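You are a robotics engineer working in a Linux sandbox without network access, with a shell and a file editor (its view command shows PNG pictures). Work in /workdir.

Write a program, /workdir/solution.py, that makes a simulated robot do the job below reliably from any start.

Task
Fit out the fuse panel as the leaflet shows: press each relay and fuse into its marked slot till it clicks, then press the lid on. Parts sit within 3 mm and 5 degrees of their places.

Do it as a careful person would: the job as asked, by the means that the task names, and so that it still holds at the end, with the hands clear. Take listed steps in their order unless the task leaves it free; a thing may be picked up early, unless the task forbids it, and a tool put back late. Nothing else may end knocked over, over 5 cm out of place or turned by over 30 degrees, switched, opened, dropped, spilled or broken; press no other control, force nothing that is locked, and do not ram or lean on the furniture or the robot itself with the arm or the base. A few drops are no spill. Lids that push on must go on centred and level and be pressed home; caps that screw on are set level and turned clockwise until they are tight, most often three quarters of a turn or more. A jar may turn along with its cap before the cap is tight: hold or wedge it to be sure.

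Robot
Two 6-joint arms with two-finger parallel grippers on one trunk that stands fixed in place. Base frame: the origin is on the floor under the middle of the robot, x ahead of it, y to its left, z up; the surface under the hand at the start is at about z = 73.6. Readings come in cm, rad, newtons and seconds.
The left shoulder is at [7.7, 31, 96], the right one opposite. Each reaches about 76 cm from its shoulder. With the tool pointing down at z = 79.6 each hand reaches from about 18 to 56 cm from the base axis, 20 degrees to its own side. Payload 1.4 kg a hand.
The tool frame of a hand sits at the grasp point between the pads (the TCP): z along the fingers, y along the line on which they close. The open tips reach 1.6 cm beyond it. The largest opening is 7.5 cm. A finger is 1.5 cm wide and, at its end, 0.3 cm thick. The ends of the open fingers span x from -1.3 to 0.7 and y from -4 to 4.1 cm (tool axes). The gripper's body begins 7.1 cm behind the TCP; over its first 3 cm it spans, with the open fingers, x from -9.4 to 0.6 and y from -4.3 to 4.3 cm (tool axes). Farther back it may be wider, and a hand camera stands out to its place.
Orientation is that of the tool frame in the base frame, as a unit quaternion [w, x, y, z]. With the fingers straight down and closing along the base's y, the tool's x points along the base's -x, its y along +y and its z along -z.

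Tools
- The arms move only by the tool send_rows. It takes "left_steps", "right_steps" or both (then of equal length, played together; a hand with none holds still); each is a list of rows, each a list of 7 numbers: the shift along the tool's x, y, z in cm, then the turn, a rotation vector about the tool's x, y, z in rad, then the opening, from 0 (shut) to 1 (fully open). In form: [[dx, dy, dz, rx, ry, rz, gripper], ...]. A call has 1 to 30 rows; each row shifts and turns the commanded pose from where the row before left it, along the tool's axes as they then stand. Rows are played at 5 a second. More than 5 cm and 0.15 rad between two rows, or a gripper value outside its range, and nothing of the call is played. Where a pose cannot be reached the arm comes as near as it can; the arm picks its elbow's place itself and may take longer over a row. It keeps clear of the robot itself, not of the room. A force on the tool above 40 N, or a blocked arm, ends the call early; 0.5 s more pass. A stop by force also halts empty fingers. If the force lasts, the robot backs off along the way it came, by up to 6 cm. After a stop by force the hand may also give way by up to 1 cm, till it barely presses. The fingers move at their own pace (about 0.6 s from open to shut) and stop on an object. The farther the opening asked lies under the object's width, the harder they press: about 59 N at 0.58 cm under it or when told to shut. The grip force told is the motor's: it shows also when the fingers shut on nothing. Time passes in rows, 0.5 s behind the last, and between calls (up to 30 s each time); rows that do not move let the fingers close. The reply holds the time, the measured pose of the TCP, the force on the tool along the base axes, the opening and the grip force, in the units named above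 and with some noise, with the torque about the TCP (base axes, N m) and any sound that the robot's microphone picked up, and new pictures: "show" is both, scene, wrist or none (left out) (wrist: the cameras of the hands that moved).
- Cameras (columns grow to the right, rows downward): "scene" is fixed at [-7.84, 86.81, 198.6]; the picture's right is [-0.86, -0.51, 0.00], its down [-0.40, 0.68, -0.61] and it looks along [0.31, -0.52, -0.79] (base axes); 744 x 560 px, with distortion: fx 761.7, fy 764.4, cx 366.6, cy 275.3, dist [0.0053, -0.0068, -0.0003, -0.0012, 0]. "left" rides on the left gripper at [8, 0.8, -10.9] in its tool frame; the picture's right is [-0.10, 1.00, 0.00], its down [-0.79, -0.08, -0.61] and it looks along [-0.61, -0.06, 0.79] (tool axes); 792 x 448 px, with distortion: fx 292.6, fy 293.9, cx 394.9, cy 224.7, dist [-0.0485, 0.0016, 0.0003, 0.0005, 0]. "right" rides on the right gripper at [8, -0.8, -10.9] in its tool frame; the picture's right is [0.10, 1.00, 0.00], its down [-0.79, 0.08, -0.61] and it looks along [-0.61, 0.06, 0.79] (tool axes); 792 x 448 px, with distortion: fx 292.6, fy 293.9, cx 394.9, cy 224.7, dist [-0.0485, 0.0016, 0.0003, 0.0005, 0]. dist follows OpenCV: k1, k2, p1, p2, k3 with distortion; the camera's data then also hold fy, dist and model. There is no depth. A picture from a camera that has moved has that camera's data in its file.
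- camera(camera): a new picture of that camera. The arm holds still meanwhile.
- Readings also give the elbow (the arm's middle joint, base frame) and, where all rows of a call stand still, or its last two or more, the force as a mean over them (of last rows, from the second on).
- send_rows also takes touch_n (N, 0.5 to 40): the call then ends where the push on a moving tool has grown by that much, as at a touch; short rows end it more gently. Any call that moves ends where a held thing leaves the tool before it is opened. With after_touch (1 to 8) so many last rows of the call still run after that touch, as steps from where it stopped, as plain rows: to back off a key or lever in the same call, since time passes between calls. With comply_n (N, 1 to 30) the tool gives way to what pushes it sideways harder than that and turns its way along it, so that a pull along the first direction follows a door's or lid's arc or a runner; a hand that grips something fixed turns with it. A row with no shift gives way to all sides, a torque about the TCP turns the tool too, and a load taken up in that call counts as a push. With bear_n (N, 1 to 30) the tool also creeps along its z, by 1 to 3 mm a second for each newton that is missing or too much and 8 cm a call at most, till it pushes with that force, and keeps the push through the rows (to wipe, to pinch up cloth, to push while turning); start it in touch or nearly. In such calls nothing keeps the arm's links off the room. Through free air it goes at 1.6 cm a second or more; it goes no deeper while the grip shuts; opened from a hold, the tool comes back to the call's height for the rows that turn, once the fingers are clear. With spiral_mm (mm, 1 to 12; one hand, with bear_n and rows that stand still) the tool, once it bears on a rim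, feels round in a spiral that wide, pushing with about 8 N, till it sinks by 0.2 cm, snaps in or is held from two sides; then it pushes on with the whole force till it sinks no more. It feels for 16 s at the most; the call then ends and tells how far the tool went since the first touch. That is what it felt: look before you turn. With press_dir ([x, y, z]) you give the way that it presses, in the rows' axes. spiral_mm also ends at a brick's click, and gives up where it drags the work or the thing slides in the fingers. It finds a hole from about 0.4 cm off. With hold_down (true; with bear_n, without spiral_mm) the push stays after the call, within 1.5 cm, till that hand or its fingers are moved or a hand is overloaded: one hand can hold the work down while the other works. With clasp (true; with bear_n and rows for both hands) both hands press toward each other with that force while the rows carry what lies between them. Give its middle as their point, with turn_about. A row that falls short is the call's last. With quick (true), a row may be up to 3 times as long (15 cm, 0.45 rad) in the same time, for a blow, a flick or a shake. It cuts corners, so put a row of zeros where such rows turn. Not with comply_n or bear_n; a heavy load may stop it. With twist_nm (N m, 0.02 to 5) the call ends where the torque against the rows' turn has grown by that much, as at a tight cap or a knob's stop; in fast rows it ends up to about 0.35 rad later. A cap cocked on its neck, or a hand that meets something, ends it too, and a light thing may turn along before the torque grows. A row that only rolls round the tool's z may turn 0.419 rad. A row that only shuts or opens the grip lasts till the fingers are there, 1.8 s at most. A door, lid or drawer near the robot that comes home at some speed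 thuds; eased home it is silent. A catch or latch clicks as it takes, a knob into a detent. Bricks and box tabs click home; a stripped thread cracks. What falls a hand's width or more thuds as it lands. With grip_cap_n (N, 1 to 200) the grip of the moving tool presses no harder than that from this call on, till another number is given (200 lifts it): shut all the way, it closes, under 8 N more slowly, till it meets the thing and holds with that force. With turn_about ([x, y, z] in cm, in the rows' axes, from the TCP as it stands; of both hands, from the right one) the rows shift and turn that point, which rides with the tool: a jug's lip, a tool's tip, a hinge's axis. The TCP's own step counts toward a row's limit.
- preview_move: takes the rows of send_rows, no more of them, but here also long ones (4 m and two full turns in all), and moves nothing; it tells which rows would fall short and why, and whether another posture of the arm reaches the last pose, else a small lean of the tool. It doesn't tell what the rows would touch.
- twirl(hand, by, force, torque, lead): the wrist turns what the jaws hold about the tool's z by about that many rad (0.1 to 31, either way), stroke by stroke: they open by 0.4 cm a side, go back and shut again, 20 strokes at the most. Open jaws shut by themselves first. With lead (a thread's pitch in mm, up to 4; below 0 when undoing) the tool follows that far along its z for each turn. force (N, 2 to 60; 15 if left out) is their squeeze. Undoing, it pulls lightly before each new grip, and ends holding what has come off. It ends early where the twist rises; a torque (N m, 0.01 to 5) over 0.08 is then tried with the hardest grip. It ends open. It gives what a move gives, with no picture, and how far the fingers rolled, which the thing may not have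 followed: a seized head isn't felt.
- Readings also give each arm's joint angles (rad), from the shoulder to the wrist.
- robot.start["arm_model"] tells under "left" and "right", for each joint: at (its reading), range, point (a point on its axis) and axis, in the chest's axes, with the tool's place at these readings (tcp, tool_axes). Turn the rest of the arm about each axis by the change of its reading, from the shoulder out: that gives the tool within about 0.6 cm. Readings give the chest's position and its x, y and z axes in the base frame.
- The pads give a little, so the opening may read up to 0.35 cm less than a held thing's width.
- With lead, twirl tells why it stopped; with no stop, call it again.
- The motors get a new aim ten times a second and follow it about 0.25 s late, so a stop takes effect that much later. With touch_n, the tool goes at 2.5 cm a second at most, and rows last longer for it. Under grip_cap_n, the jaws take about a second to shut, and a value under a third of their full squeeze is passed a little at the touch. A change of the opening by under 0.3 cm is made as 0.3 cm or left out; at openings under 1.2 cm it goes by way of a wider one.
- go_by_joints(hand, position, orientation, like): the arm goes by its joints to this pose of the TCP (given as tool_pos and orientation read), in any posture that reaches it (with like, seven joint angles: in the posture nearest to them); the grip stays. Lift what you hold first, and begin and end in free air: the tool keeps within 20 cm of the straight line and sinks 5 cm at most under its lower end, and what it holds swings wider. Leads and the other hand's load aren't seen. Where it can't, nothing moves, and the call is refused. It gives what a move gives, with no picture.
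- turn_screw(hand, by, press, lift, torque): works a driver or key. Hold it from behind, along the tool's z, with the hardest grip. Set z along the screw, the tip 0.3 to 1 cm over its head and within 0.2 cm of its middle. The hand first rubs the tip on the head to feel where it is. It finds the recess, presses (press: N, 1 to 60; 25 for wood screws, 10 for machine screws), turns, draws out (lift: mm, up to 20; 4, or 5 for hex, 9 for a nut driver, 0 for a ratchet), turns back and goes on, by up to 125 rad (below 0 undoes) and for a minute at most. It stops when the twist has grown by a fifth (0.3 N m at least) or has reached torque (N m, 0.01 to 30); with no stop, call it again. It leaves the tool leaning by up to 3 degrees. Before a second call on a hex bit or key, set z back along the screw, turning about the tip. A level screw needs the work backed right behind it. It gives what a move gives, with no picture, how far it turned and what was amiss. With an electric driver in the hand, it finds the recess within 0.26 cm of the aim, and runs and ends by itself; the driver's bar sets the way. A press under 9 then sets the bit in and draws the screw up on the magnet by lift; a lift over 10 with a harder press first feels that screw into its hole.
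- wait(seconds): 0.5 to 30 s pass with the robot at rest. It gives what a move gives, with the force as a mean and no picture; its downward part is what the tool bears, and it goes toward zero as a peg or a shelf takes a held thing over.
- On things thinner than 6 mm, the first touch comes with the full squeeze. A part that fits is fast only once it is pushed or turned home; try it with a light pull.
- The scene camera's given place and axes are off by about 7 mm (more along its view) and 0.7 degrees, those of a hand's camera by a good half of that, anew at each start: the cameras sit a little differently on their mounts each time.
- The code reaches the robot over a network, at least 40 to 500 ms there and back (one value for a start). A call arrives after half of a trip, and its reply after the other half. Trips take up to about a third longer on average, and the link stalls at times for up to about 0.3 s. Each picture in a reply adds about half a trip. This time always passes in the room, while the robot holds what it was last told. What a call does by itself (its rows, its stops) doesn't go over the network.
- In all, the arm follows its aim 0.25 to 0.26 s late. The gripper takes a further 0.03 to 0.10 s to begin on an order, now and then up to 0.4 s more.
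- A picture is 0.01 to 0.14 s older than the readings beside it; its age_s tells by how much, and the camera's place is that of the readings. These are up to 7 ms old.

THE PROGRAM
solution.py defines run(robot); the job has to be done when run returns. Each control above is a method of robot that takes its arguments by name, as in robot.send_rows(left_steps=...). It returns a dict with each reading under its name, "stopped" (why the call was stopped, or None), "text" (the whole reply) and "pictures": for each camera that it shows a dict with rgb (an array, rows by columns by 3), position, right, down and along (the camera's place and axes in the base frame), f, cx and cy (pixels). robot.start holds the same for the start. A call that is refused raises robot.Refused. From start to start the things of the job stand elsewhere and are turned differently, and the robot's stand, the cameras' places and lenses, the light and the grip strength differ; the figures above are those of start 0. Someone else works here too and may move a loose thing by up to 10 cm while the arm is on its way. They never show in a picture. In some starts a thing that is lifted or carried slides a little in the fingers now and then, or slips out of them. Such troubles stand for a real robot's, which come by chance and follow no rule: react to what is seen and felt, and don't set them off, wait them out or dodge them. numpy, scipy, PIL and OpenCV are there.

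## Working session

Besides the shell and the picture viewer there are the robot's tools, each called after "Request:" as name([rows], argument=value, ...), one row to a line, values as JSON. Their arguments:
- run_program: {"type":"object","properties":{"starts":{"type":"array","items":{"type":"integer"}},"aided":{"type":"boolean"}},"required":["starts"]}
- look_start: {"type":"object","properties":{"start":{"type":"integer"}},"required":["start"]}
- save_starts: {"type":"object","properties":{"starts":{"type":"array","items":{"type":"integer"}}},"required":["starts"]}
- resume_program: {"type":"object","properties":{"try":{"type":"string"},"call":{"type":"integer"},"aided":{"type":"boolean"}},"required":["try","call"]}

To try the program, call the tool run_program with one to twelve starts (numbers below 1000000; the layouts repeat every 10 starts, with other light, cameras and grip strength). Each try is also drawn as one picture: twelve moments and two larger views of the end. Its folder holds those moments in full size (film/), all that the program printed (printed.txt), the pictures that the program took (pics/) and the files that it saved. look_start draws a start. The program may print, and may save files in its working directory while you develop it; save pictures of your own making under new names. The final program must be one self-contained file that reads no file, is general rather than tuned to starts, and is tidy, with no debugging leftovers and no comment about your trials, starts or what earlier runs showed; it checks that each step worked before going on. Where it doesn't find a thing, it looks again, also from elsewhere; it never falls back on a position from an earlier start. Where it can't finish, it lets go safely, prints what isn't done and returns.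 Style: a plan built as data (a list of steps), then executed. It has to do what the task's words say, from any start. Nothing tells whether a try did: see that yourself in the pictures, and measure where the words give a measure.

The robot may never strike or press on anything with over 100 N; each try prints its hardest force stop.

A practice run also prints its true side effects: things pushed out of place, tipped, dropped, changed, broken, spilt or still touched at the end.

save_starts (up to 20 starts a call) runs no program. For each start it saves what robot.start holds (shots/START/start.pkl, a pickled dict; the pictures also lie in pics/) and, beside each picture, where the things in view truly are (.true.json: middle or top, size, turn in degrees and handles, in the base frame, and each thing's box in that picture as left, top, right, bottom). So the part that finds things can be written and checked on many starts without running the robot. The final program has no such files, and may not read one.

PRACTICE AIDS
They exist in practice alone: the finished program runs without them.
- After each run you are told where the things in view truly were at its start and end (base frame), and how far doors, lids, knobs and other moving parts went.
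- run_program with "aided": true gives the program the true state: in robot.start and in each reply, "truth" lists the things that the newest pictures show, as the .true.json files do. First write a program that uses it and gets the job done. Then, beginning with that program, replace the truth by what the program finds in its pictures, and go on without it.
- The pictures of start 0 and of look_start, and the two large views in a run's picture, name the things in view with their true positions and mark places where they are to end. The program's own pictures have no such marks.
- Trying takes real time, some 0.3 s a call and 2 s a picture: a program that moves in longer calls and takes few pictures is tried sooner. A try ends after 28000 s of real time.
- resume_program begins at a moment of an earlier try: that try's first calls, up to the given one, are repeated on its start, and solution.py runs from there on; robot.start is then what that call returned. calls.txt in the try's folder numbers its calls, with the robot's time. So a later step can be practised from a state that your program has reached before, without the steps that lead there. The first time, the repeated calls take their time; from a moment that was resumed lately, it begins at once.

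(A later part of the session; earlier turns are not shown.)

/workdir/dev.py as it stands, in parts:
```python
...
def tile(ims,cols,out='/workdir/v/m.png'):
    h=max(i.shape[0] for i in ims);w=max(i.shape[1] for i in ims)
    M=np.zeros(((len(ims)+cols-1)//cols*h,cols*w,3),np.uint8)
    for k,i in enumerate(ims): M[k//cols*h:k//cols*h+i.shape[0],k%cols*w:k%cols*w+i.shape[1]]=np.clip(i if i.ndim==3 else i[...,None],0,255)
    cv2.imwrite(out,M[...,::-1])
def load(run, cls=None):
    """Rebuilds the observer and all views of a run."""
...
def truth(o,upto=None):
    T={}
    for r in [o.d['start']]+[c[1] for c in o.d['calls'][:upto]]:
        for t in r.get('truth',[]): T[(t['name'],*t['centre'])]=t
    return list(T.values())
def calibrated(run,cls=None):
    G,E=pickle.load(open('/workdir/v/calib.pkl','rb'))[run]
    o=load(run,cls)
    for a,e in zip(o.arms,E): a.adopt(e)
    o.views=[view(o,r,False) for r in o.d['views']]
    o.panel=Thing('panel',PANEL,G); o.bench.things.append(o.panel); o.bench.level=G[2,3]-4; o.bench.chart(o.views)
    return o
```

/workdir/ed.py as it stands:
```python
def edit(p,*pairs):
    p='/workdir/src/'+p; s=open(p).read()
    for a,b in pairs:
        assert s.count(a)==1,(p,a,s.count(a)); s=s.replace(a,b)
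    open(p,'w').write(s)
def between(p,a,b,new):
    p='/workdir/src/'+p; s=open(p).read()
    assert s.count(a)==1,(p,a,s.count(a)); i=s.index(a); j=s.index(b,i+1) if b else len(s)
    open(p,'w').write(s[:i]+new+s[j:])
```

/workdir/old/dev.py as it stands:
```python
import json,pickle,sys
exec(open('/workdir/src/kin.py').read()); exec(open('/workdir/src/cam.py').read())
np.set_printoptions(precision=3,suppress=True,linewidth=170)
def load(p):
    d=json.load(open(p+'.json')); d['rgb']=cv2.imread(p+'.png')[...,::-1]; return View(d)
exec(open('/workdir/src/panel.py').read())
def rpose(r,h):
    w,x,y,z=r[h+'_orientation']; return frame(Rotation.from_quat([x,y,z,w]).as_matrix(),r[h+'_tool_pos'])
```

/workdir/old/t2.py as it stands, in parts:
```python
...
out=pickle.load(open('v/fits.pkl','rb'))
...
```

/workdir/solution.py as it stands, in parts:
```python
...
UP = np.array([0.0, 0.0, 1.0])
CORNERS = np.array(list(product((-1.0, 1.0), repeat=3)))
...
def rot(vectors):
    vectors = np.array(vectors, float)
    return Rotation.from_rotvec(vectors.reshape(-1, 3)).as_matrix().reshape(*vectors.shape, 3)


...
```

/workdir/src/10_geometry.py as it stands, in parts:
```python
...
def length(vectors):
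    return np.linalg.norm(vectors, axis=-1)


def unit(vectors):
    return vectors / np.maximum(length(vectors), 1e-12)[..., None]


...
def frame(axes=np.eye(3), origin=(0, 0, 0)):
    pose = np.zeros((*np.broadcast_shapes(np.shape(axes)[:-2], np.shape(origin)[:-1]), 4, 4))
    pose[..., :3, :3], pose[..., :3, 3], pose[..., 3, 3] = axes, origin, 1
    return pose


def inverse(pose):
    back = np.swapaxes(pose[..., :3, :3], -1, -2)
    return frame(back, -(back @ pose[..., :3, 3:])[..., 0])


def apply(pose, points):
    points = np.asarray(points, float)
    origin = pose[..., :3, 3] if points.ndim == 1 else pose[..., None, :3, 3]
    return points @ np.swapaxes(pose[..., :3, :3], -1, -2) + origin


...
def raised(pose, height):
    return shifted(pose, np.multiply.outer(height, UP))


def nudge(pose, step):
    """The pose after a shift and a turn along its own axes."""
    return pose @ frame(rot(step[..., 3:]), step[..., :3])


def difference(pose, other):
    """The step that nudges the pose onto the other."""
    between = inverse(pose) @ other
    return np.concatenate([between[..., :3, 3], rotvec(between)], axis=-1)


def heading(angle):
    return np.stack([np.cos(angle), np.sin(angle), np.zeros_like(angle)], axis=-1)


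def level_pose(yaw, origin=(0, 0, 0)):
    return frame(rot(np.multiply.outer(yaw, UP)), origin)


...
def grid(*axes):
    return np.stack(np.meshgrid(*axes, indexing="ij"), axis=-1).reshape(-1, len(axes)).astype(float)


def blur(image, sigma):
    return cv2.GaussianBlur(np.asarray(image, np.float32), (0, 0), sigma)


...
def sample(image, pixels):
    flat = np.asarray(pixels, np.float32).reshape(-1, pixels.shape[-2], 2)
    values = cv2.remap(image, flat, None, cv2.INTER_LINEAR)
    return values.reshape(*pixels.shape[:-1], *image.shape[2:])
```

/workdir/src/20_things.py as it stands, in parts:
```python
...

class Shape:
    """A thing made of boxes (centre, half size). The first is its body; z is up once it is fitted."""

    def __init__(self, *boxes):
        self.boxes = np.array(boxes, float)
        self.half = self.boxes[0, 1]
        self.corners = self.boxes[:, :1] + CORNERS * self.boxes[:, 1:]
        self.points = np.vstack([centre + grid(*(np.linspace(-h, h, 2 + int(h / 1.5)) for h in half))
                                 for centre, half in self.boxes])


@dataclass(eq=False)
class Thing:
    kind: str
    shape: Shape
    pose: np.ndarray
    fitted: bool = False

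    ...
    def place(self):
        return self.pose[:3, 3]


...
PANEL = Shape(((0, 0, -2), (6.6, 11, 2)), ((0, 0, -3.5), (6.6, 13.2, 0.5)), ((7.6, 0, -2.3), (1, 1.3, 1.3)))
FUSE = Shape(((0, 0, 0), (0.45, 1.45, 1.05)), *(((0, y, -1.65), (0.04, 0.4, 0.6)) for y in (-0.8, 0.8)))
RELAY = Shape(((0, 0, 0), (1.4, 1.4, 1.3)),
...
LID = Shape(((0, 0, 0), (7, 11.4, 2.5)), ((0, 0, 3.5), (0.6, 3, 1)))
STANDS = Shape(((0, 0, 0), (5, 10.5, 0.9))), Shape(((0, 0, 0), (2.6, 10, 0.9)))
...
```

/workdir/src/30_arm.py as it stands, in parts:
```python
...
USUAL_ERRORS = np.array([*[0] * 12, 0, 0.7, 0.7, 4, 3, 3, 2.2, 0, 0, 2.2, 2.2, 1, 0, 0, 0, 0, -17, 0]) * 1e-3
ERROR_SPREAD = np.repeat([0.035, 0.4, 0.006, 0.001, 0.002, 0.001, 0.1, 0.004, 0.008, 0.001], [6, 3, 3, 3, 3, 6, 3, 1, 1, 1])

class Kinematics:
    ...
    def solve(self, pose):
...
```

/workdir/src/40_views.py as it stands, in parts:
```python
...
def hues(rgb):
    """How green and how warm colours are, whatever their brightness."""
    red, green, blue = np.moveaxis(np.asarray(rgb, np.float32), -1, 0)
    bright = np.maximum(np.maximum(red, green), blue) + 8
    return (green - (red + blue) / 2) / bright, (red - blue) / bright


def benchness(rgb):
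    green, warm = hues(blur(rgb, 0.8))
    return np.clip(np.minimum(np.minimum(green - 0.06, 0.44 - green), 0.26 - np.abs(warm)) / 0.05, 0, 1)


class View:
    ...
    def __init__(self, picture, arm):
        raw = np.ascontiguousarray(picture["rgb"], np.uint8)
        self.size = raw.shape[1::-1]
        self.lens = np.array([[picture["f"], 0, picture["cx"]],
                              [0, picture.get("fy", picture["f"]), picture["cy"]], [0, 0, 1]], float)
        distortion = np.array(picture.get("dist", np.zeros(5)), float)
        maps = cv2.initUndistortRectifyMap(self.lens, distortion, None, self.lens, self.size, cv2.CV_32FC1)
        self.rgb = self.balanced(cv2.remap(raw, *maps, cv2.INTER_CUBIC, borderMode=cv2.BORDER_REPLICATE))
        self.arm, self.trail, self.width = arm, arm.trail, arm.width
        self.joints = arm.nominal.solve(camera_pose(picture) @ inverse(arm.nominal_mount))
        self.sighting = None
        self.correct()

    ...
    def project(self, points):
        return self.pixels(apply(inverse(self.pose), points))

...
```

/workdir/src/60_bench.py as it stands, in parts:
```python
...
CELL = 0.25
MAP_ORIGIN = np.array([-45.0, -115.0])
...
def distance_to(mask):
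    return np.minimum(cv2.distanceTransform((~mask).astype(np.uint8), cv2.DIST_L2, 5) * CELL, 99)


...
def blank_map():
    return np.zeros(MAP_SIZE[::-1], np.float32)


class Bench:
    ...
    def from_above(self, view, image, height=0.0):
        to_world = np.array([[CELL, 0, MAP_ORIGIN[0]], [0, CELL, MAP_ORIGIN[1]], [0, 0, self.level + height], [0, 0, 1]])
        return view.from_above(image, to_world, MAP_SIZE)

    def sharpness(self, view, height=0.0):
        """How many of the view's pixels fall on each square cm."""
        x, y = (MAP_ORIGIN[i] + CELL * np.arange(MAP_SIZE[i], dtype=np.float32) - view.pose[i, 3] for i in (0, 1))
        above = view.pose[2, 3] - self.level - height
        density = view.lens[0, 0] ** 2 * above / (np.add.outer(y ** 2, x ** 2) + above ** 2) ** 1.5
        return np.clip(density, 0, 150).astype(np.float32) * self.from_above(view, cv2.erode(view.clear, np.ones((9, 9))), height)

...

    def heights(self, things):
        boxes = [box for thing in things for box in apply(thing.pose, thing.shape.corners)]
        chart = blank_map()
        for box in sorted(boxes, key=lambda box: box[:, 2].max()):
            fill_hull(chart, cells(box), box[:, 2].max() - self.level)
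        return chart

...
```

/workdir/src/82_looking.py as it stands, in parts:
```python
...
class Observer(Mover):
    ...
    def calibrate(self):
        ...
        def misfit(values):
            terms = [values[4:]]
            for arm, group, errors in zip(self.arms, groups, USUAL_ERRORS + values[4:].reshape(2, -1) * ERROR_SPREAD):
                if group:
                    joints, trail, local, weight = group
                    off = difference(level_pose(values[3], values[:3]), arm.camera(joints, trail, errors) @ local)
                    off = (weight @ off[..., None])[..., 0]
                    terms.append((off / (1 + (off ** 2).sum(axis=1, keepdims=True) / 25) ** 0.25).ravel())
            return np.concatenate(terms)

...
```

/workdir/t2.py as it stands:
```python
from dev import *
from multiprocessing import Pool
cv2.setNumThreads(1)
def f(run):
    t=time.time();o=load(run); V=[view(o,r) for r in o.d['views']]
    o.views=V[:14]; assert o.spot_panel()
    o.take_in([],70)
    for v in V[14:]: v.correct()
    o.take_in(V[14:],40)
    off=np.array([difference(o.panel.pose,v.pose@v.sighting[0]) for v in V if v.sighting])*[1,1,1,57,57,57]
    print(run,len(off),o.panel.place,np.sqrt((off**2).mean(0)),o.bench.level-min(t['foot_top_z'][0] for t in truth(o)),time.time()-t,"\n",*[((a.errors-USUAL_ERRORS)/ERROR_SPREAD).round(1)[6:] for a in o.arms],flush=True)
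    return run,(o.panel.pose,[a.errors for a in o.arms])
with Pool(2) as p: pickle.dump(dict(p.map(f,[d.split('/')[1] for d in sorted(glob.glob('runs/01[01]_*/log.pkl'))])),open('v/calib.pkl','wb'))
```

```bash
cd /workdir && sed -i 's|keepdims=True) / 25) \*\* 0.25)|keepdims=True) / 25) ** 0.4)|' src/82_looking.py
python3 - <<'E'
from ed import *
edit('30_arm.py',('np.repeat([0.035, 0.4, 0.006, 0.001, 0.002, 0.001, 0.1, 0.004, 0.008, 0.001], [6, 3, 3, 3, 3, 6, 3, 1, 1, 1])','np.append(np.repeat([0.035, 0.4, 0.006, 0.001, 0.002, 0.001], [6, 3, 3, 3, 3, 6]),\n                         [0.1, 0.2, 0.1, 0.004, 0.008, 0.001])'))
between('20_things.py','class Shape:','@dataclass','''class Shape:
    """A thing made of boxes (centre, half size). The first is its body; z is up once it is fitted.

    Its rests are the poses in which it can lie on a level top, given as quarter turns about x, y and z.
    """

    def __init__(self, *boxes, rests=((0, 0, 0),)):
        self.boxes = np.array(boxes, float)
        self.half = self.boxes[0, 1]
        self.corners = self.boxes[:, :1] + CORNERS * self.boxes[:, 1:]
        self.points = np.vstack([centre + grid(*(np.linspace(-h, h, 2 + int(h / 1.5)) for h in half))
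                                 for centre, half in self.boxes])
        turned = frame(Rotation.from_euler("XYZ", np.array(rests) * np.pi / 2).as_matrix())
        self.rests = raised(turned, -apply(turned, self.points)[..., 2].min(axis=-1))


''')
between('20_things.py','FUSE = Shape','LID = ','''FUSE = Shape(((0, 0, 0), (0.45, 1.45, 1.05)), *(((0, y, -1.65), (0.04, 0.4, 0.6)) for y in (-0.8, 0.8)),
             rests=[(0, -1, 0)])
RELAY = Shape(((0, 0, 0), (1.4, 1.4, 1.3)), *(((x, y, -1.9), (0.04, 0.32, 0.6)) for x, y in grid([-0.8, 0.8], [-0.8, 0.8])),
              rests=[(0, -1, 1), (0, -1, 0), (0, 2, 0), (0, 0, 0)])
''')
E
cat > src/70_spotting.py <<'E'
# ---------------------------------------------------------------- telling things in pictures

# The ranges of hue (degrees), saturation and brightness (the bench's is 1) of a thing's upper face.
PALE = (None, (-1, 0.22), (1.15, 9))
LOOKS = {
    "stand": PALE, "lid": (None, (-1, 0.45), (-1, 1.0)), "FAN": PALE, "MAIN": PALE,
    "PUMP": ((11, 27), (0.27, 0.82), (0.85, 2.6)),
    "20 A": ((42, 70), (0.27, 2), (1.3, 9)), "30 A": ((108, 142), (0.3, 2), (1.3, 9)),
    "40 A": ((18, 42), (0.27, 2), (1.6, 9)), "50 A": ((-15, 11), (0.27, 2), (1.1, 9)),
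    "60 A": ((192, 232), (0.22, 2), (1.0, 9)),
}


def inside(values, bounds, softness):
    return np.clip(np.minimum(values - bounds[0], bounds[1] - values) / softness + 0.5, 0, 1)


def likeness(view, kind):
    """How much each pixel looks like the upper face of that kind of thing."""
    rgb = blur(view.rgb, 0.7)
    hue, saturation, bright = cv2.split(cv2.cvtColor(rgb, cv2.COLOR_RGB2HSV))
    hue_range, saturations, brightnesses = LOOKS[kind]
    tint = inside((hue + 60) % 360 - 60, hue_range, 5) if hue_range else inside(hues(rgb)[0], (-0.1, 0.075), 0.04)
    return tint * inside(saturation, saturations, 0.1) * inside(bright / view.brightness, brightnesses, 0.3)


def best_rectangle(chart, half):
    """The score, centre and yaw of the rectangle that stands out most on a chart of the bench."""
    left, top, width, height = cv2.boundingRect((chart > 0.3).astype(np.uint8))
    best = 0.0, np.zeros(2), 0.0
    if width:
        radius = int((length(half) + 1) / CELL)
        points = grid(*[np.arange(-radius, radius + 1) * CELL] * 2)[:, ::-1]
        for yaw in np.arange(0, np.pi, 0.4 / length(half)):
            beyond = (np.abs(points @ rot(yaw * UP)[:2, :2]) - half).max(axis=1).reshape(2 * radius + 1, -1)
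            core, ring = inside(beyond, (-99, 0), CELL), inside(beyond, (0.1, 0.7), CELL)
            scores = cv2.filter2D(chart[top:top + height, left:left + width], -1, core / core.sum() - 0.8 * ring / ring.sum(),
                                  borderType=cv2.BORDER_CONSTANT)
            _, score, _, cell = cv2.minMaxLoc(scores)
            if score > best[0]:
                best = score, MAP_ORIGIN + CELL * np.add(cell, (left, top)), yaw
    return best


def level_spread(pose, shift=1.0, turn=0.3):
    """How far a thing that lies on a level top may be off, along its own axes."""
    up = pose[2, :3] ** 2
    return np.concatenate([0.04 + shift * (1 - up), 0.005 + turn * up])


def face_rims(view, half, local):
    """For each face of a box that shows well: points on its rim, the ways out from them, and its colour."""
    eye = inverse(local)[:3, 3]
    for axis in range(3):
        normal, u, v = np.roll(np.eye(3), -axis, axis=0)
        centre = normal * half * np.sign(eye[axis])
        ways = np.repeat([u, -u, v, -v], 9, axis=0)
        points = centre + (ways + np.cross(normal, ways) * np.tile(np.linspace(-0.8, 0.8, 9), 4)[:, None]) * half
        pixels = view.pixels(apply(local, points))
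        if abs(eye[axis]) > half[axis] and min(cv2.minAreaRect(pixels.astype(np.float32))[1]) > 6:
            inner = view.pixels(apply(local, centre + 0.6 * (points - centre)))
            shown = sample(view.clear, inner) > 0
            if shown.sum() > 5:
                yield points, ways, np.tile(np.median(sample(view.rgb, inner)[shown], axis=0), (len(points), 1))


def snap(view, shape, guess, spread, reach=0.45, held=False):
    """The pose near the guess at which the body's edges lie on those in the picture, and the share of them that do."""
    rgb, state, share = blur(view.rgb, 0.6), np.zeros(7), 0.0
    prior = np.diag(np.append(spread, 0.4) ** -2.0)
    for narrowing in (1, 0.7, 0.4, 0.2, 0):
        local = inverse(view.pose) @ nudge(guess, state[:6])
        faces = list(face_rims(view, shape.half, local))
        if not faces:
            return guess, 0.0
        points, ways, colours = (np.vstack(column) for column in zip(*faces))
        pixels = view.pixels(apply(local, points))
        along = view.pixels(apply(local, points + 0.01 * (np.abs(points) < 0.9 * shape.half))) - pixels
        across = unit(along[:, ::-1] * [1, -1])
        across *= np.sign(((view.pixels(apply(local, points + 0.01 * ways)) - pixels) * across).sum(axis=1))[:, None]
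        width = max(2.0, narrowing * reach * view.lens[0, 0] / max(local[2, 3], 8))
        offsets = np.arange(-width - 2, width + 0.6, 0.5)
        profile = sample(rgb, pixels[:, None] + offsets[:, None] * across[:, None])
        own = np.exp(-(length(profile - colours[:, None]) / (14 + 0.25 * length(colours))[:, None]) ** 2)
        slope = length(profile[:, 5:] - profile[:, 3:-2])
        offsets = offsets[4:-1]
        worth = np.sqrt(slope) * own[:, :-5] * np.exp(-(offsets / width) ** 2 / 2)
        near = np.abs(offsets - offsets[worth.argmax(axis=1), None]) < 1.1
        misses = np.average(offsets * near, axis=1, weights=near * slope ** 3 + 1e-9)
        strength = worth.max(axis=1) ** 2
        shown = sample(np.ones_like(view.clear) if held else view.clear, pixels + 1.5 * across) > 0
        trials = nudge(local, 1e-3 * np.eye(6))
        jacobian = np.column_stack([*((view.pixels(apply(trials, points)) - pixels) * across).sum(axis=-1) * 1e3, np.ones(len(points))])
        misses, step = misses - state[6], np.zeros(7)
        for tolerance in (width, width / 2, width / 3):
            weights = shown * strength / (strength + 8) / (1 + ((misses - jacobian @ step) / tolerance) ** 2) ** 2
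            step = np.linalg.solve(jacobian.T * weights @ jacobian + prior, jacobian.T * weights @ misses - prior @ state)
        state += step
        share = (shown & (strength > 3) & (np.abs(misses - jacobian @ step) < 1)).sum() / max(shown.sum(), 0.7 * len(points))
    return nudge(guess, state[:6]), share


def blade_evidence(view, shape, pose):
    """How clearly blades stand out from their background where that pose would have them."""
    local = inverse(view.pose) @ pose
    body = cv2.convexHull(view.pixels(apply(local, shape.corners[0] * 1.08)).astype(np.float32))
    in_front = inverse(local)[2, 3] < -shape.half[2]
    total = 0.0
    for (centre, half), depth in product(shape.boxes[1:], (-0.6, -0.2, 0.2)):
        cut = view.pixels(apply(local, centre + half * grid([-1, 1], [-1, 1], [depth])))
        middle = cut.mean(axis=0)
        across = unit((view.pixels(apply(local, centre + half * UP)) - middle)[::-1] * [1, -1])
        width = np.abs((cut - middle) @ across).max()
        line = middle + np.outer([-width - 2, width + 2, *np.linspace(-0.8, 0.8, 5) * width], across)
        if sample(view.clear, line).all() and (in_front or cv2.pointPolygonTest(body, middle.tolist(), False) < 0):
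            colours = sample(view.rgb, line).astype(float)
            total += np.tanh(length(colours[2:, None] - colours[:2]).min(axis=1) / view.brightness).mean()
    return total
E
python3 - <<'E'
from ed import *
edit('40_views.py',("        self.arm, self.trail, self.width = arm","""        coarse = self.rgb[::4, ::4]
        self.brightness = np.median(np.append(coarse[benchness(coarse) > 0.9, 1], 85))
        self.arm, self.trail, self.width = arm"""))
edit('60_bench.py',("    def heights(self, things):","""    def overlay(self, views, kind, height):
        \"\"\"How much each place at that height looks like the kind of thing, over all views.\"\"\"
        total, weights = blank_map(), blank_map() + 20
        for view in views:
            weight = self.sharpness(view, height) ** 1.5
            total += weight * self.from_above(view, likeness(view, kind), height)
            weights += weight
        return total / weights

    def heights(self, things):"""))
E
cat > src/84_finding.py <<'E'
# ---------------------------------------------------------------- finding things


class Finder(Observer):
    """Keeps track of where the loose things are."""

    def best_views(self, views, place, count=5):
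        def worth(view):
            ray = view.pose[:3, 3] - place
            return sample(view.clear, view.project(place + 2 * CORNERS * [1, 1, 0.5])).mean() ** 3 * ray[2] ** 2 / length(ray) ** 4

        return [view for view in sorted(views, key=worth, reverse=True)[:count] if worth(view) > 0]

    def spot(self, shape, kind, views, area, floor=0.0, rests=None):
        """The best match for such a thing within an area of the bench, as score and pose."""
        rests = shape.rests[:3] if rests is None else rests
        half = np.abs(rests[0, :3, :3]) @ shape.half
        chart = self.bench.overlay(views, kind, floor + rests[0, 2, 3] + half[2])
        score, centre, yaw = best_rectangle(chart * area, half[:2])
        ground = level_pose(yaw, [*centre, self.bench.level + floor])
        turns = level_pose(np.arange(0, 4, 1 if shape is RELAY else 2) * np.pi / 2)
        variants = (turns @ rests[:, None]).reshape(-1, 4, 4)
        evidence, steps, shares = np.zeros(len(variants)), [np.zeros(6)], [0.05]
        for view in self.best_views(views, ground[:3, 3] + half[2] * UP):
            pose, share = snap(view, shape, ground @ rests[0], level_spread(rests[0]))
            steps.append(difference(ground, pose @ inverse(rests[0])) * [1, 1, 0, 0, 0, 1])
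            shares.append(share)
            evidence += [share * blade_evidence(view, shape, pose @ inverse(rests[0]) @ variant) for variant in variants]
        evidence[:len(turns)] *= 1.3
        self.dbg = evidence, shares
        return score, nudge(ground, np.average(steps, axis=0, weights=np.square(shares))) @ variants[evidence.argmax()]

    def vacant(self, *but):
        """Where on the bench no other known thing is."""
        others = self.bench.heights([thing for thing in self.bench.things if thing not in but and thing is not self.panel])
        return self.bench.top & (distance_to(others > 0) > 0) & (self.bench.heights([self.panel]) < 2)

    def take_stock(self):
        self.bench.things = [self.panel]
        stock = [("stand", shape) for shape in STANDS] + [("lid", LID)]
        stock += [(kind, FUSE) for row in self.layout[1:] for kind in row] + [(kind, RELAY) for kind in self.layout[0][::-1]]
        for kind, shape in stock:
            area = self.vacant() & ((self.bench.fixed == 0) | (shape not in (FUSE, RELAY)))
            score, pose = self.spot(shape, kind, self.views, area, rests=shape.rests[:1])
            self.bench.things.append(Thing(kind, shape, pose))
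            self.bench.things[-1].dbg = score, *self.dbg
            if shape is LID:
                self.bench.chart(self.views)
E
cat >> dev.py <<'E'
def draw(v,things,im=None,sc=1):
    im=cv2.resize(v.rgb,None,fx=sc,fy=sc,interpolation=cv2.INTER_CUBIC) if im is None else im
    for t in things:
        for box in apply(t.pose,t.shape.corners):
            if apply(inverse(v.pose),box)[:,2].min()<2: continue
            p=(v.project(box)+.5)*sc-.5
            for i in range(8):
                for b in (1,2,4):
                    if not i&b: cv2.line(im,tuple((p[i]*16).astype(int).tolist()),tuple((p[i|b]*16).astype(int).tolist()),(255,0,255),1,cv2.LINE_AA,4)
    return im
def true_pose(t):
    y=np.radians(t['yaw']); c=np.array(t['centre'],float)
    if t['name']=='maxi fuse': y+=np.pi/2
    if t['name'] in('maxi fuse','relay'): c-=.6*heading(y)
    return c,y
E
cat > t3.py <<'E'
from dev import *
from multiprocessing import Pool
cv2.setNumThreads(1)
def f(run):
    o=calibrated(run,Finder); t=time.time(); o.take_stock(); out=[f'{run} {time.time()-t:.1f}s']
    T=truth(o); P=[true_pose(t) for t in T]; D=[]
    for th in o.bench.things[1:]:
        k=np.argmin([length((c-th.place)[:2]) for c,y in P]); c,y=P[k]
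        part=th.shape in(FUSE,RELAY)
        d=-th.pose[:2,2] if part else th.pose[:2,1]
        e=np.degrees(np.arctan2(d[1],d[0])-y); e=(e+180)%360-180 if part else (e+45)%90-45
        ev=np.sort(th.dbg[1])[::-1]; D.append([*(th.place-c)[:2],e])
        if length((th.place-c)[:2])>1 or abs(e)>4 or th.dbg[0]<.55 or (part and ev[0]<1.6*ev[1]) or 'lid'==th.kind: out.append(f"   {th.kind} {T[k]['name']} {th.place} {(th.place-c)[:2]} {e:.1f} sc {th.dbg[0]:.2f} ev {th.dbg[1]} sh {np.array(th.dbg[2][1:])}")
    out[0]+=f' {np.median(D,0)} {np.median(np.abs(D-np.median(D,0)),0)} share {np.mean([t.dbg[2][1] for t in o.bench.things[4:]]):.2f}'
    print('\n'.join(out),flush=True)
    return run,[(t.kind,t.shape.boxes,t.pose) for t in o.bench.things]
with Pool(2) as p: pickle.dump(dict(p.map(f,sys.argv[1:] or list(pickle.load(open('v/calib.pkl','rb'))))),open('v/stock.pkl','wb'))
E
python3 t2.py >/dev/null; python3 t3.py
```

```text
011_start12 14.5s [ 0.68 -2.16 -2.66] [0.91 0.93 0.56] share 0.91
   stand maxi fuse [65.51 29.63 76.15] [-4.33  9.65] 12.1 sc 0.88 ev [0. 0.] sh [1.   0.78 0.85 0.93 0.85]
   stand relay [ 58.58 -29.72  76.15] [12.33 -1.11] -6.0 sc 0.74 ev [0. 0.] sh [0.82 0.86 0.89 0.73 0.76]
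   lid fuse panel lid [ 77.49 -33.11  77.75] [-1.51 -3.31] -2.7 sc 0.54 ev [0. 0.] sh [0.6  0.69 0.71 0.38 0.5 ]
   60 A maxi fuse [53.96  9.48 75.7 ] [ 0.67 -2.25] -2.4 sc 0.87 ev [ 2.3  35.92] sh [0.82 1.   0.94 1.   0.94]
   40 A maxi fuse [70.89 17.   75.7 ] [ 1.06 -2.98] -2.0 sc 0.88 ev [ 5.51 30.91] sh [1.   0.92 0.85 1.   0.72]
   50 A maxi fuse [77.2  19.35 75.7 ] [ 1.15 -3.35] -1.8 sc 0.83 ev [ 2.25 23.22] sh [1.   0.79 1.   0.85 0.69]
   40 A maxi fuse [77.87 24.67 75.7 ] [1.82 1.97] -23.9 sc 0.85 ev [ 1.46 25.42] sh [1.   0.72 1.   0.85 1.  ]
   60 A maxi fuse [82.04 -8.18 75.7 ] [-0.11 -3.58] -2.0 sc 0.80 ev [22.68  2.91] sh [1.   0.88 0.85 1.   0.92]
   20 A maxi fuse [43.98 41.8  75.7 ] [ 2.35 -1.76] -2.6 sc 0.86 ev [36.79  1.79] sh [1. 1. 1. 1. 1.]
   30 A maxi fuse [57.77 17.15 75.7 ] [ 1.17 -2.31] -3.0 sc 0.88 ev [ 1.71 32.28] sh [0.64 0.97 0.92 0.86 0.89]
   30 A maxi fuse [79.02 10.13 75.7 ] [ 0.78 -3.39] -3.3 sc 0.69 ev [23.04  2.18] sh [0.94 0.92 0.81 1.   0.92]
   50 A maxi fuse [86.81 28.57 75.7 ] [ 1.7 -3.8] -2.9 sc 0.75 ev [2.91 9.77] sh [0.76 1.   0.   1.   1.  ]
   20 A maxi fuse [42.43  8.1  75.7 ] [ 0.69 -1.6 ] -2.5 sc 0.84 ev [38.35  2.51] sh [1. 1. 1. 1. 1.]
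   PUMP relay [47.15 -4.62 76.65] [ 0.12 -1.85] -2.5 sc 0.85 ev [ 2.85  3.04 37.39  2.39] sh [0.9  0.92 1.   0.72 0.97]
   PUMP relay [50.58  1.08 76.65] [ 0.37 -2.07] -3.1 sc 0.84 ev [29.88  3.12  3.74  3.88] sh [1.   0.9  0.88 0.8  0.9 ]
   MAIN relay [ 43.7  -21.15  76.65] [-0.71 -1.68] -3.3 sc 0.86 ev [ 2.77  3.24 36.32  3.37] sh [1.   0.74 0.86 0.93 0.97]
   FAN relay [ 62.83 -15.77  76.65] [-0.55 -3.97] 146.3 sc 0.80 ev [19.96  4.98  3.1   0.46] sh [0.65 0.45 0.9  0.52 0.62]
   FAN relay [ 45.11 -30.41  76.65] [-1.14 -1.81] -3.0 sc 0.75 ev [ 4.72  3.58 37.99  3.26] sh [1.   1.   0.81 0.82 1.  ]
010_start0 15.6s [-0.31  0.23  0.61] [0.13 0.1  0.33] share 0.91
   lid fuse panel lid [ 71.29 -30.46  76.36] [-0.31  0.74] -0.0 sc 0.52 ev [0. 0.] sh [0.71 0.52 0.54 0.62 0.63]
011_start2 14.0s [ 0.97 -2.   -2.83] [0.9  0.8  0.33] share 0.90
   stand fuse stand [50.89 29.74 75.2 ] [ 2.09 -2.16] -3.1 sc 0.87 ev [0. 0.] sh [1.   1.   0.81 0.89 0.74]
   stand relay stand [ 43.58 -29.69  75.2 ] [-1.12 -1.49] -3.2 sc 0.71 ev [0. 0.] sh [0.89 0.85 0.79 0.82 0.73]
   lid fuse panel lid [ 62.51 -32.71  76.8 ] [-1.49 -2.41] -2.0 sc 0.60 ev [0. 0.] sh [0.27 0.6  0.53 0.66 0.81]
   60 A maxi fuse [39.26  9.58 74.75] [ 0.97 -1.64] -2.8 sc 0.90 ev [ 3.54 36.39] sh [0.97 0.86 1.   0.97 0.97]
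   40 A maxi fuse [56.11 17.05 74.75] [ 1.28 -2.53] -2.1 sc 0.87 ev [ 6.02 31.  ] sh [1.   1.   1.   0.77 0.62]
   50 A maxi fuse [62.5  19.36 74.75] [ 1.45 -2.83] -2.5 sc 0.84 ev [ 2.79 27.23] sh [1.   1.   1.   0.88 0.93]
   40 A maxi fuse [63.22 24.76 74.75] [ 1.86 -2.78] -2.7 sc 0.84 ev [ 4.26 27.66] sh [0.76 0.97 1.   0.79 1.  ]
   60 A maxi fuse [67.21 -8.19 74.75] [ 0.05 -3.09] -2.8 sc 0.80 ev [23.79  2.56] sh [1.   0.85 0.93 0.95 0.81]
   20 A maxi fuse [27.7   8.23 74.75] [ 0.97 -0.97] -2.8 sc 0.93 ev [37.85  2.72] sh [1.   1.   0.95 1.   1.  ]
   30 A maxi fuse [42.96 17.23 74.75] [ 1.37 -1.83] -2.9 sc 0.89 ev [ 2.53 29.98] sh [1.   0.94 0.92 0.63 0.92]
   30 A maxi fuse [64.24 10.17 74.75] [ 1.01 -2.85] -3.4 sc 0.77 ev [26.35  2.71] sh [0.96 0.88 1.   1.   0.95]
   50 A maxi fuse [72.16 28.56 74.75] [ 2.06 -3.31] -3.2 sc 0.76 ev [ 4.32 11.9 ] sh [1.   1.   1.   0.92 0.  ]
   20 A maxi fuse [29.39 41.98 74.75] [ 2.76 -1.08] -3.5 sc 0.86 ev [36.42  2.39] sh [1. 1. 1. 1. 1.]
   PUMP relay [35.87  1.24 75.7 ] [ 0.66 -1.41] -4.0 sc 0.86 ev [36.29  2.68  2.18  2.31] sh [0.68 0.78 0.8  1.   0.71]
   PUMP relay [32.4  -4.48 75.7 ] [ 0.37 -1.21] -2.6 sc 0.84 ev [ 3.3   2.96  1.02 19.78] sh [0.71 0.74 0.62 0.62 0.56]
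   MAIN relay [ 28.87 -21.04  75.7 ] [-0.55 -1.06] -3.2 sc 0.86 ev [ 1.68  2.07 31.5   3.12] sh [0.74 0.79 0.86 0.72 1.  ]
   FAN relay [ 47.91 -15.74  75.7 ] [-0.46 -3.44] 147.1 sc 0.76 ev [35.28 10.3   4.36  1.75] sh [0.97 1.   0.89 0.86 0.69]
   FAN relay [ 30.21 -30.28  75.7 ] [-1.04 -1.18] -2.6 sc 0.69 ev [ 5.48  7.41  3.14 11.23] sh [0.65 0.65 0.75 0.86 0.72]
011_start1 17.0s [-0.86  0.01  0.11] [0.08 0.03 0.47] share 0.90
   stand maxi fuse [ 75.72 -17.38  76.28] [ -6.09 -12.02] -20.4 sc 0.87 ev [0. 0.] sh [0.89 0.88 0.89 0.88 0.89]
   stand relay [ 22.93 -45.55  76.28] [-11.55  -0.51] 18.8 sc 0.79 ev [0. 0.] sh [0.99 0.99 0.93 0.74 0.79]
   lid fuse panel lid [ 24.28 -70.23  77.88] [-0.62  0.67] -0.8 sc 0.71 ev [0. 0.] sh [0.22 0.44 0.42 0.31 0.4 ]
   FAN relay [  9.06 -54.16  76.78] [-0.63  0.28] 0.1 sc 0.66 ev [4.3  6.   2.66 4.08] sh [0.66 0.75 0.67 0.74 0.06]
011_start3 17.2s [ 0.56 -1.29 -1.64] [0.62 0.44 0.19] share 0.90
   stand fuse stand [52.01 17.6  74.68] [ 0.91 -1.3 ] -1.7 sc 0.89 ev [0. 0.] sh [1.   0.73 1.   0.97 0.78]
   stand relay stand [ 35.45 -40.49  74.68] [-0.75 -1.29] -1.6 sc 0.77 ev [0. 0.] sh [0.81 0.83 0.73 0.56 0.61]
   lid fuse panel lid [ 53.6  -45.09  76.28] [-1.2  -1.29] -1.7 sc 0.62 ev [0. 0.] sh [0.62 0.4  0.58 0.4  0.27]
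   60 A maxi fuse [37.75  5.13 74.23] [ 0.66 -0.97] -1.6 sc 0.93 ev [ 2.58 35.38] sh [1.   1.   1.   0.79 0.86]
   40 A maxi fuse [69.83 13.66 74.23] [ 0.83 -1.92] -2.1 sc 0.85 ev [ 5.67 12.77] sh [1.   0.82 0.83 1.   0.84]
   50 A maxi fuse [37.81 36.26 74.23] [ 1.44 -0.88] -1.5 sc 0.90 ev [26.61  2.28] sh [1.   1.   1.   1.   0.72]
   40 A maxi fuse [62.97 36.49 74.23] [ 1.37 -1.75] -2.6 sc 0.80 ev [ 5.55 23.1 ] sh [1.   1.   1.   1.   0.75]
   60 A maxi fuse [59.22 28.29 74.23] [ 1.22 -1.53] -1.7 sc 0.75 ev [21.45  2.79] sh [0.89 1.   1.   0.43 0.61]
   20 A maxi fuse [27.95 14.12 74.23] [ 0.87 -0.6 ] -1.8 sc 0.91 ev [34.5   3.89] sh [1.   0.97 1.   1.   1.  ]
   30 A maxi fuse [43.53  7.5  74.23] [ 0.7  -1.17] -1.5 sc 0.91 ev [ 1.37 37.07] sh [0.97 1.   1.   1.   0.82]
   30 A maxi fuse [63.11  9.97 74.23] [ 0.71 -1.74] -1.6 sc 0.89 ev [18.35  3.82] sh [0.75 0.85 0.82 0.83 1.  ]
   50 A maxi fuse [ 65.48 -14.41  74.23] [-0.02 -1.8 ] -0.9 sc 0.81 ev [ 2.81 24.89] sh [0.65 0.69 1.   0.82 0.71]
   20 A maxi fuse [65.22  0.49 74.23] [ 0.46 -1.85] -0.8 sc 0.86 ev [17.33  3.4 ] sh [0.82 0.88 1.   0.89 0.94]
   PUMP relay [ 50.29 -28.72  75.18] [-0.4  -1.58] -5.4 sc 0.87 ev [ 7.49  5.29 26.37  1.26] sh [0.86 0.75 0.79 0.44 0.6 ]
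   MAIN relay [ 61.03 -26.27  75.18] [-0.35 -1.73] -1.9 sc 0.88 ev [ 1.51  3.45 22.82  2.15] sh [0.78 0.7  0.7  0.82 0.74]
   FAN relay [ 20.68 -39.24  75.18] [-0.61 -0.39] 179.2 sc 0.81 ev [7.23 3.1  5.07 2.84] sh [0.85 0.67 0.82 0.68 0.69]
011_start5 14.5s [ 0.75 -0.67 -1.07] [0.31 0.24 0.36] share 0.91
   stand fuse stand [50.4  25.46 74.26] [ 1.2  -0.74] -1.2 sc 0.87 ev [0. 0.] sh [0.91 0.85 1.   0.89 0.94]
   lid fuse panel lid [ 53.67 -33.37  75.86] [-0.13 -0.57] -0.5 sc 0.61 ev [0. 0.] sh [0.25 0.65 0.36 0.71 0.12]
   40 A maxi fuse [62.6  11.25 73.81] [ 0.82 -0.88] -0.7 sc 0.89 ev [32.08  2.41] sh [1.   1.   0.86 1.   0.92]
   60 A maxi fuse [58.54 17.5  73.81] [ 0.97 -0.91] -1.4 sc 0.86 ev [32.03  3.75] sh [1.   1.   0.9  0.92 0.88]
   20 A maxi fuse [33.19 20.93 73.81] [ 1.12 -0.4 ] -0.7 sc 0.89 ev [37.25  5.23] sh [1.   1.   1.   0.88 1.  ]
   30 A maxi fuse [52.03 11.04 73.81] [ 0.8  -0.77] -0.6 sc 0.88 ev [31.08  5.44] sh [0.81 1.   0.75 0.92 0.85]
   30 A maxi fuse [61.81  3.27 73.81] [ 0.76 -0.93] -0.4 sc 0.55 ev [22.38  2.98] sh [1.   0.67 0.15 0.71 1.  ]
   50 A maxi fuse [68.99 26.8  73.81] [ 1.17 -1.04] -0.9 sc 0.81 ev [ 3.98 11.98] sh [1.   0.85 1.   0.89 1.  ]
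   20 A maxi fuse [59.11 26.66 73.81] [ 1.23 -0.91] -0.5 sc 0.86 ev [26.78  2.76] sh [1.   1.   1.   0.89 1.  ]
   PUMP relay [ 43.09 -19.81  74.76] [ 0.58 -1.81] -154.4 sc 0.88 ev [ 2.71 17.94  1.49  1.01] sh [0.44 0.35 0.53 0.44 0.78]
   FAN relay [ 47.85 -55.5   74.76] [-0.29 -0.6 ] 177.4 sc 0.80 ev [4.64 7.22 2.22 1.55] sh [0.73 0.68 0.72 0.78 0.67]
011_start4 16.4s [-0.8   0.11  0.58] [0.11 0.12 0.27] share 0.89
   stand relay [54.09 34.48 75.94] [ 3.81 12.67] -37.7 sc 0.79 ev [0. 0.] sh [0.81 0.83 0.85 0.71 0.64]
   lid maxi fuse [ 7.35 31.31 77.54] [ -5.14 -15.09] -42.3 sc 0.53 ev [0. 0.] sh [0.08 0.04 0.03 0.03 0.  ]
   30 A maxi fuse [18.49 88.82 75.49] [-1.04  0.11] -0.2 sc 0.80 ev [6.87 6.01] sh [0.86 1.   1.   0.82 0.81]
   30 A maxi fuse [10.05 90.67 75.49] [-1.14 -0.01] 0.9 sc 0.74 ev [9.2  1.35] sh [0.88 0.97 0.   0.   0.86]
   FAN relay [73.39 30.53 76.44] [-0.96  0.35] 0.8 sc 0.75 ev [ 3.3   4.79 20.12  0.37] sh [0.83 0.83 0.8  0.77 0.72]
   FAN relay [43.44 43.71 76.44] [ 0.02 -0.56] 104.4 sc 0.71 ev [10.55  2.95  1.68 24.47] sh [0.69 0.82 0.64 0.64 0.46]
011_start6 15.7s [-0.82  0.47  0.31] [0.2  0.1  0.38] share 0.91
   stand maxi fuse [51.96  9.94 74.29] [-11.14   5.98] -12.9 sc 0.88 ev [0. 0.] sh [0.79 0.79 0.93 0.88 0.91]
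   stand relay [ 38.7  -49.39  74.29] [ 9.51 -4.24] 34.1 sc 0.76 ev [0. 0.] sh [0.83 0.79 0.68 0.81 0.86]
   lid fuse panel lid [ 60.75 -50.17  75.89] [-0.75  0.63] 0.4 sc 0.65 ev [0. 0.] sh [0.82 0.33 0.62 0.54 0.35]
   50 A maxi fuse [43.93 24.56 73.84] [-1.13  0.49] 0.9 sc 0.89 ev [ 2.   36.59] sh [1. 1. 1. 1. 1.]
   40 A maxi fuse [ 66.16 -12.61  73.84] [-0.87  0.59] 0.2 sc 0.84 ev [29.64  3.19] sh [0.93 0.82 1.   1.   0.79]
   60 A maxi fuse [70.76  2.71 73.84] [-0.99  0.61] -1.1 sc 0.83 ev [ 1.41 18.15] sh [1.   0.55 0.82 0.72 0.  ]
   20 A maxi fuse [46.64 -1.77 73.84] [-0.95  0.45] 0.3 sc 0.91 ev [37.33  4.9 ] sh [0.97 1.   0.9  1.   1.  ]
   30 A maxi fuse [62.12  4.49 73.84] [-0.98  0.52] 0.3 sc 0.86 ev [ 2.35 24.08] sh [0.62 1.   0.93 1.   0.72]
   30 A maxi fuse [ 59.43 -27.71  73.84] [-0.65  0.58] -0.3 sc 0.51 ev [ 1.4  12.13] sh [1.   0.36 0.36 0.78 1.  ]
   50 A maxi fuse [55.48 29.55 73.84] [-1.22  0.54] 0.4 sc 0.85 ev [30.34  2.06] sh [1. 1. 1. 1. 1.]
   20 A maxi fuse [60.42 -1.78 73.84] [-0.88  0.5 ] 0.0 sc 0.85 ev [ 2.55 31.12] sh [0.81 0.92 1.   1.   0.71]
011_start7 15.4s [-0.2   0.53  1.1 ] [0.39 0.17 0.21] share 0.95
   lid fuse panel lid [ 64.04 -28.1   76.27] [0.44 1.1 ] 1.4 sc 0.63 ev [0. 0.] sh [0.62 0.75 0.57 0.43 0.46]
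   50 A maxi fuse [58.65 44.98 74.22] [-0.82  0.9 ] 2.0 sc 0.77 ev [ 4.   25.61] sh [1.   0.72 0.97 1.   0.94]
   30 A maxi fuse [53.34 51.3  74.22] [-0.9   0.75] 0.6 sc 0.79 ev [ 2.21 24.42] sh [1.   1.   0.97 0.64 0.79]
   50 A maxi fuse [63.03 15.22 74.22] [-0.2  1.1] 1.2 sc 0.73 ev [32.18  3.08] sh [0.89 1.   1.   1.   0.86]
   PUMP relay [ 48.3  -41.57  75.17] [0.83 0.86] -0.9 sc 0.82 ev [ 4.57  4.93 21.55  0.  ] sh [0.94 0.87 0.96 0.9  0.92]
011_start8 14.3s [-0.17 -0.13 -0.03] [0.1  0.09 0.59] share 0.90
   stand maxi fuse [66.53 28.24 75.63] [11.12  7.29] 11.8 sc 0.86 ev [0. 0.] sh [0.81 0.88 0.92 0.86 0.75]
   stand relay [ 58.21 -30.96  75.63] [ 9.01 -2.83] -21.5 sc 0.77 ev [0. 0.] sh [0.82 0.59 0.65 0.82 0.71]
   lid fuse panel lid [ 72.64 -30.88  77.23] [-0.66 -0.28] -0.1 sc 0.58 ev [0. 0.] sh [0.75 0.56 0.57 0.44 0.65]
   30 A maxi fuse [65.47 12.99 75.18] [0.05 0.02] 3.0 sc 0.53 ev [20.39  4.68] sh [1.   0.44 0.81 0.26 0.81]
   20 A maxi fuse [80.09  7.39 75.18] [-0.12 -0.25] -0.4 sc 0.46 ev [ 2.76 13.02] sh [1.   0.83 0.85 0.9  0.38]
   FAN relay [ 62.   -17.59  76.13] [-0.28 -0.13] 0.0 sc 0.82 ev [ 8.07  3.23 12.59  2.01] sh [0.78 0.56 0.87 0.81 0.68]
   FAN relay [ 67.03 -50.71  76.13] [-0.48 -0.02] 179.0 sc 0.66 ev [10.43  4.02  3.39  7.14] sh [0.79 0.81 0.94 0.79 0.74]
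```

```bash
cd /workdir && cat >> dev.py <<'E'
def stocked(run,cls=None):
    o=calibrated(run,cls); S=[PANEL,FUSE,RELAY,LID,*STANDS]
    o.bench.things=[o.panel]+[Thing(k,[s for s in S if np.allclose(s.half,b[0,1],atol=.15)][0],p) for k,b,p in pickle.load(open('/workdir/v/stock.pkl','rb'))[run][1:]]
    o.bench.chart(o.views); return o
def crop(v,t,size=160,cm=7,lines=True):
    c=v.project(t.place); r=cm/2*v.lens[0,0]/apply(inverse(v.pose),t.place)[2]; sc=size/2/r
    w=copy(v); A=np.array([[sc,0,size/2-sc*c[0]],[0,sc,size/2-sc*c[1]],[0,0,1]]); w.lens=A@v.lens; w.rgb=cv2.warpAffine(v.rgb,A[:2],(size,size),flags=cv2.INTER_CUBIC)
    return draw(w,[t] if lines else [])
E
cat > t1.py <<'E'
from dev import *
ims=[]
for run,p in (('011_start2',(47.9,-15.7)),('011_start2',(30.2,-30.3)),('011_start1',(9,-54)),('011_start3',(20.7,-39)),('011_start5',(43,-19.8)),('011_start5',(47.8,-55.5)),('011_start4',(43.4,43.7)),('011_start4',(18.5,88.8)),('011_start8',(67,-50.7)),('011_start8',(65.5,13))):
    o=stocked(run,Finder); t=min(o.bench.things,key=lambda t:length(t.place[:2]-p))
    V=o.best_views(o.views,t.place)
    ims+=[crop(V[0],t)]+[crop(v,t,lines=False) for v in V[:4]]
tile(ims,10)
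E
python3 t1.py
```

```text
(no output)
```

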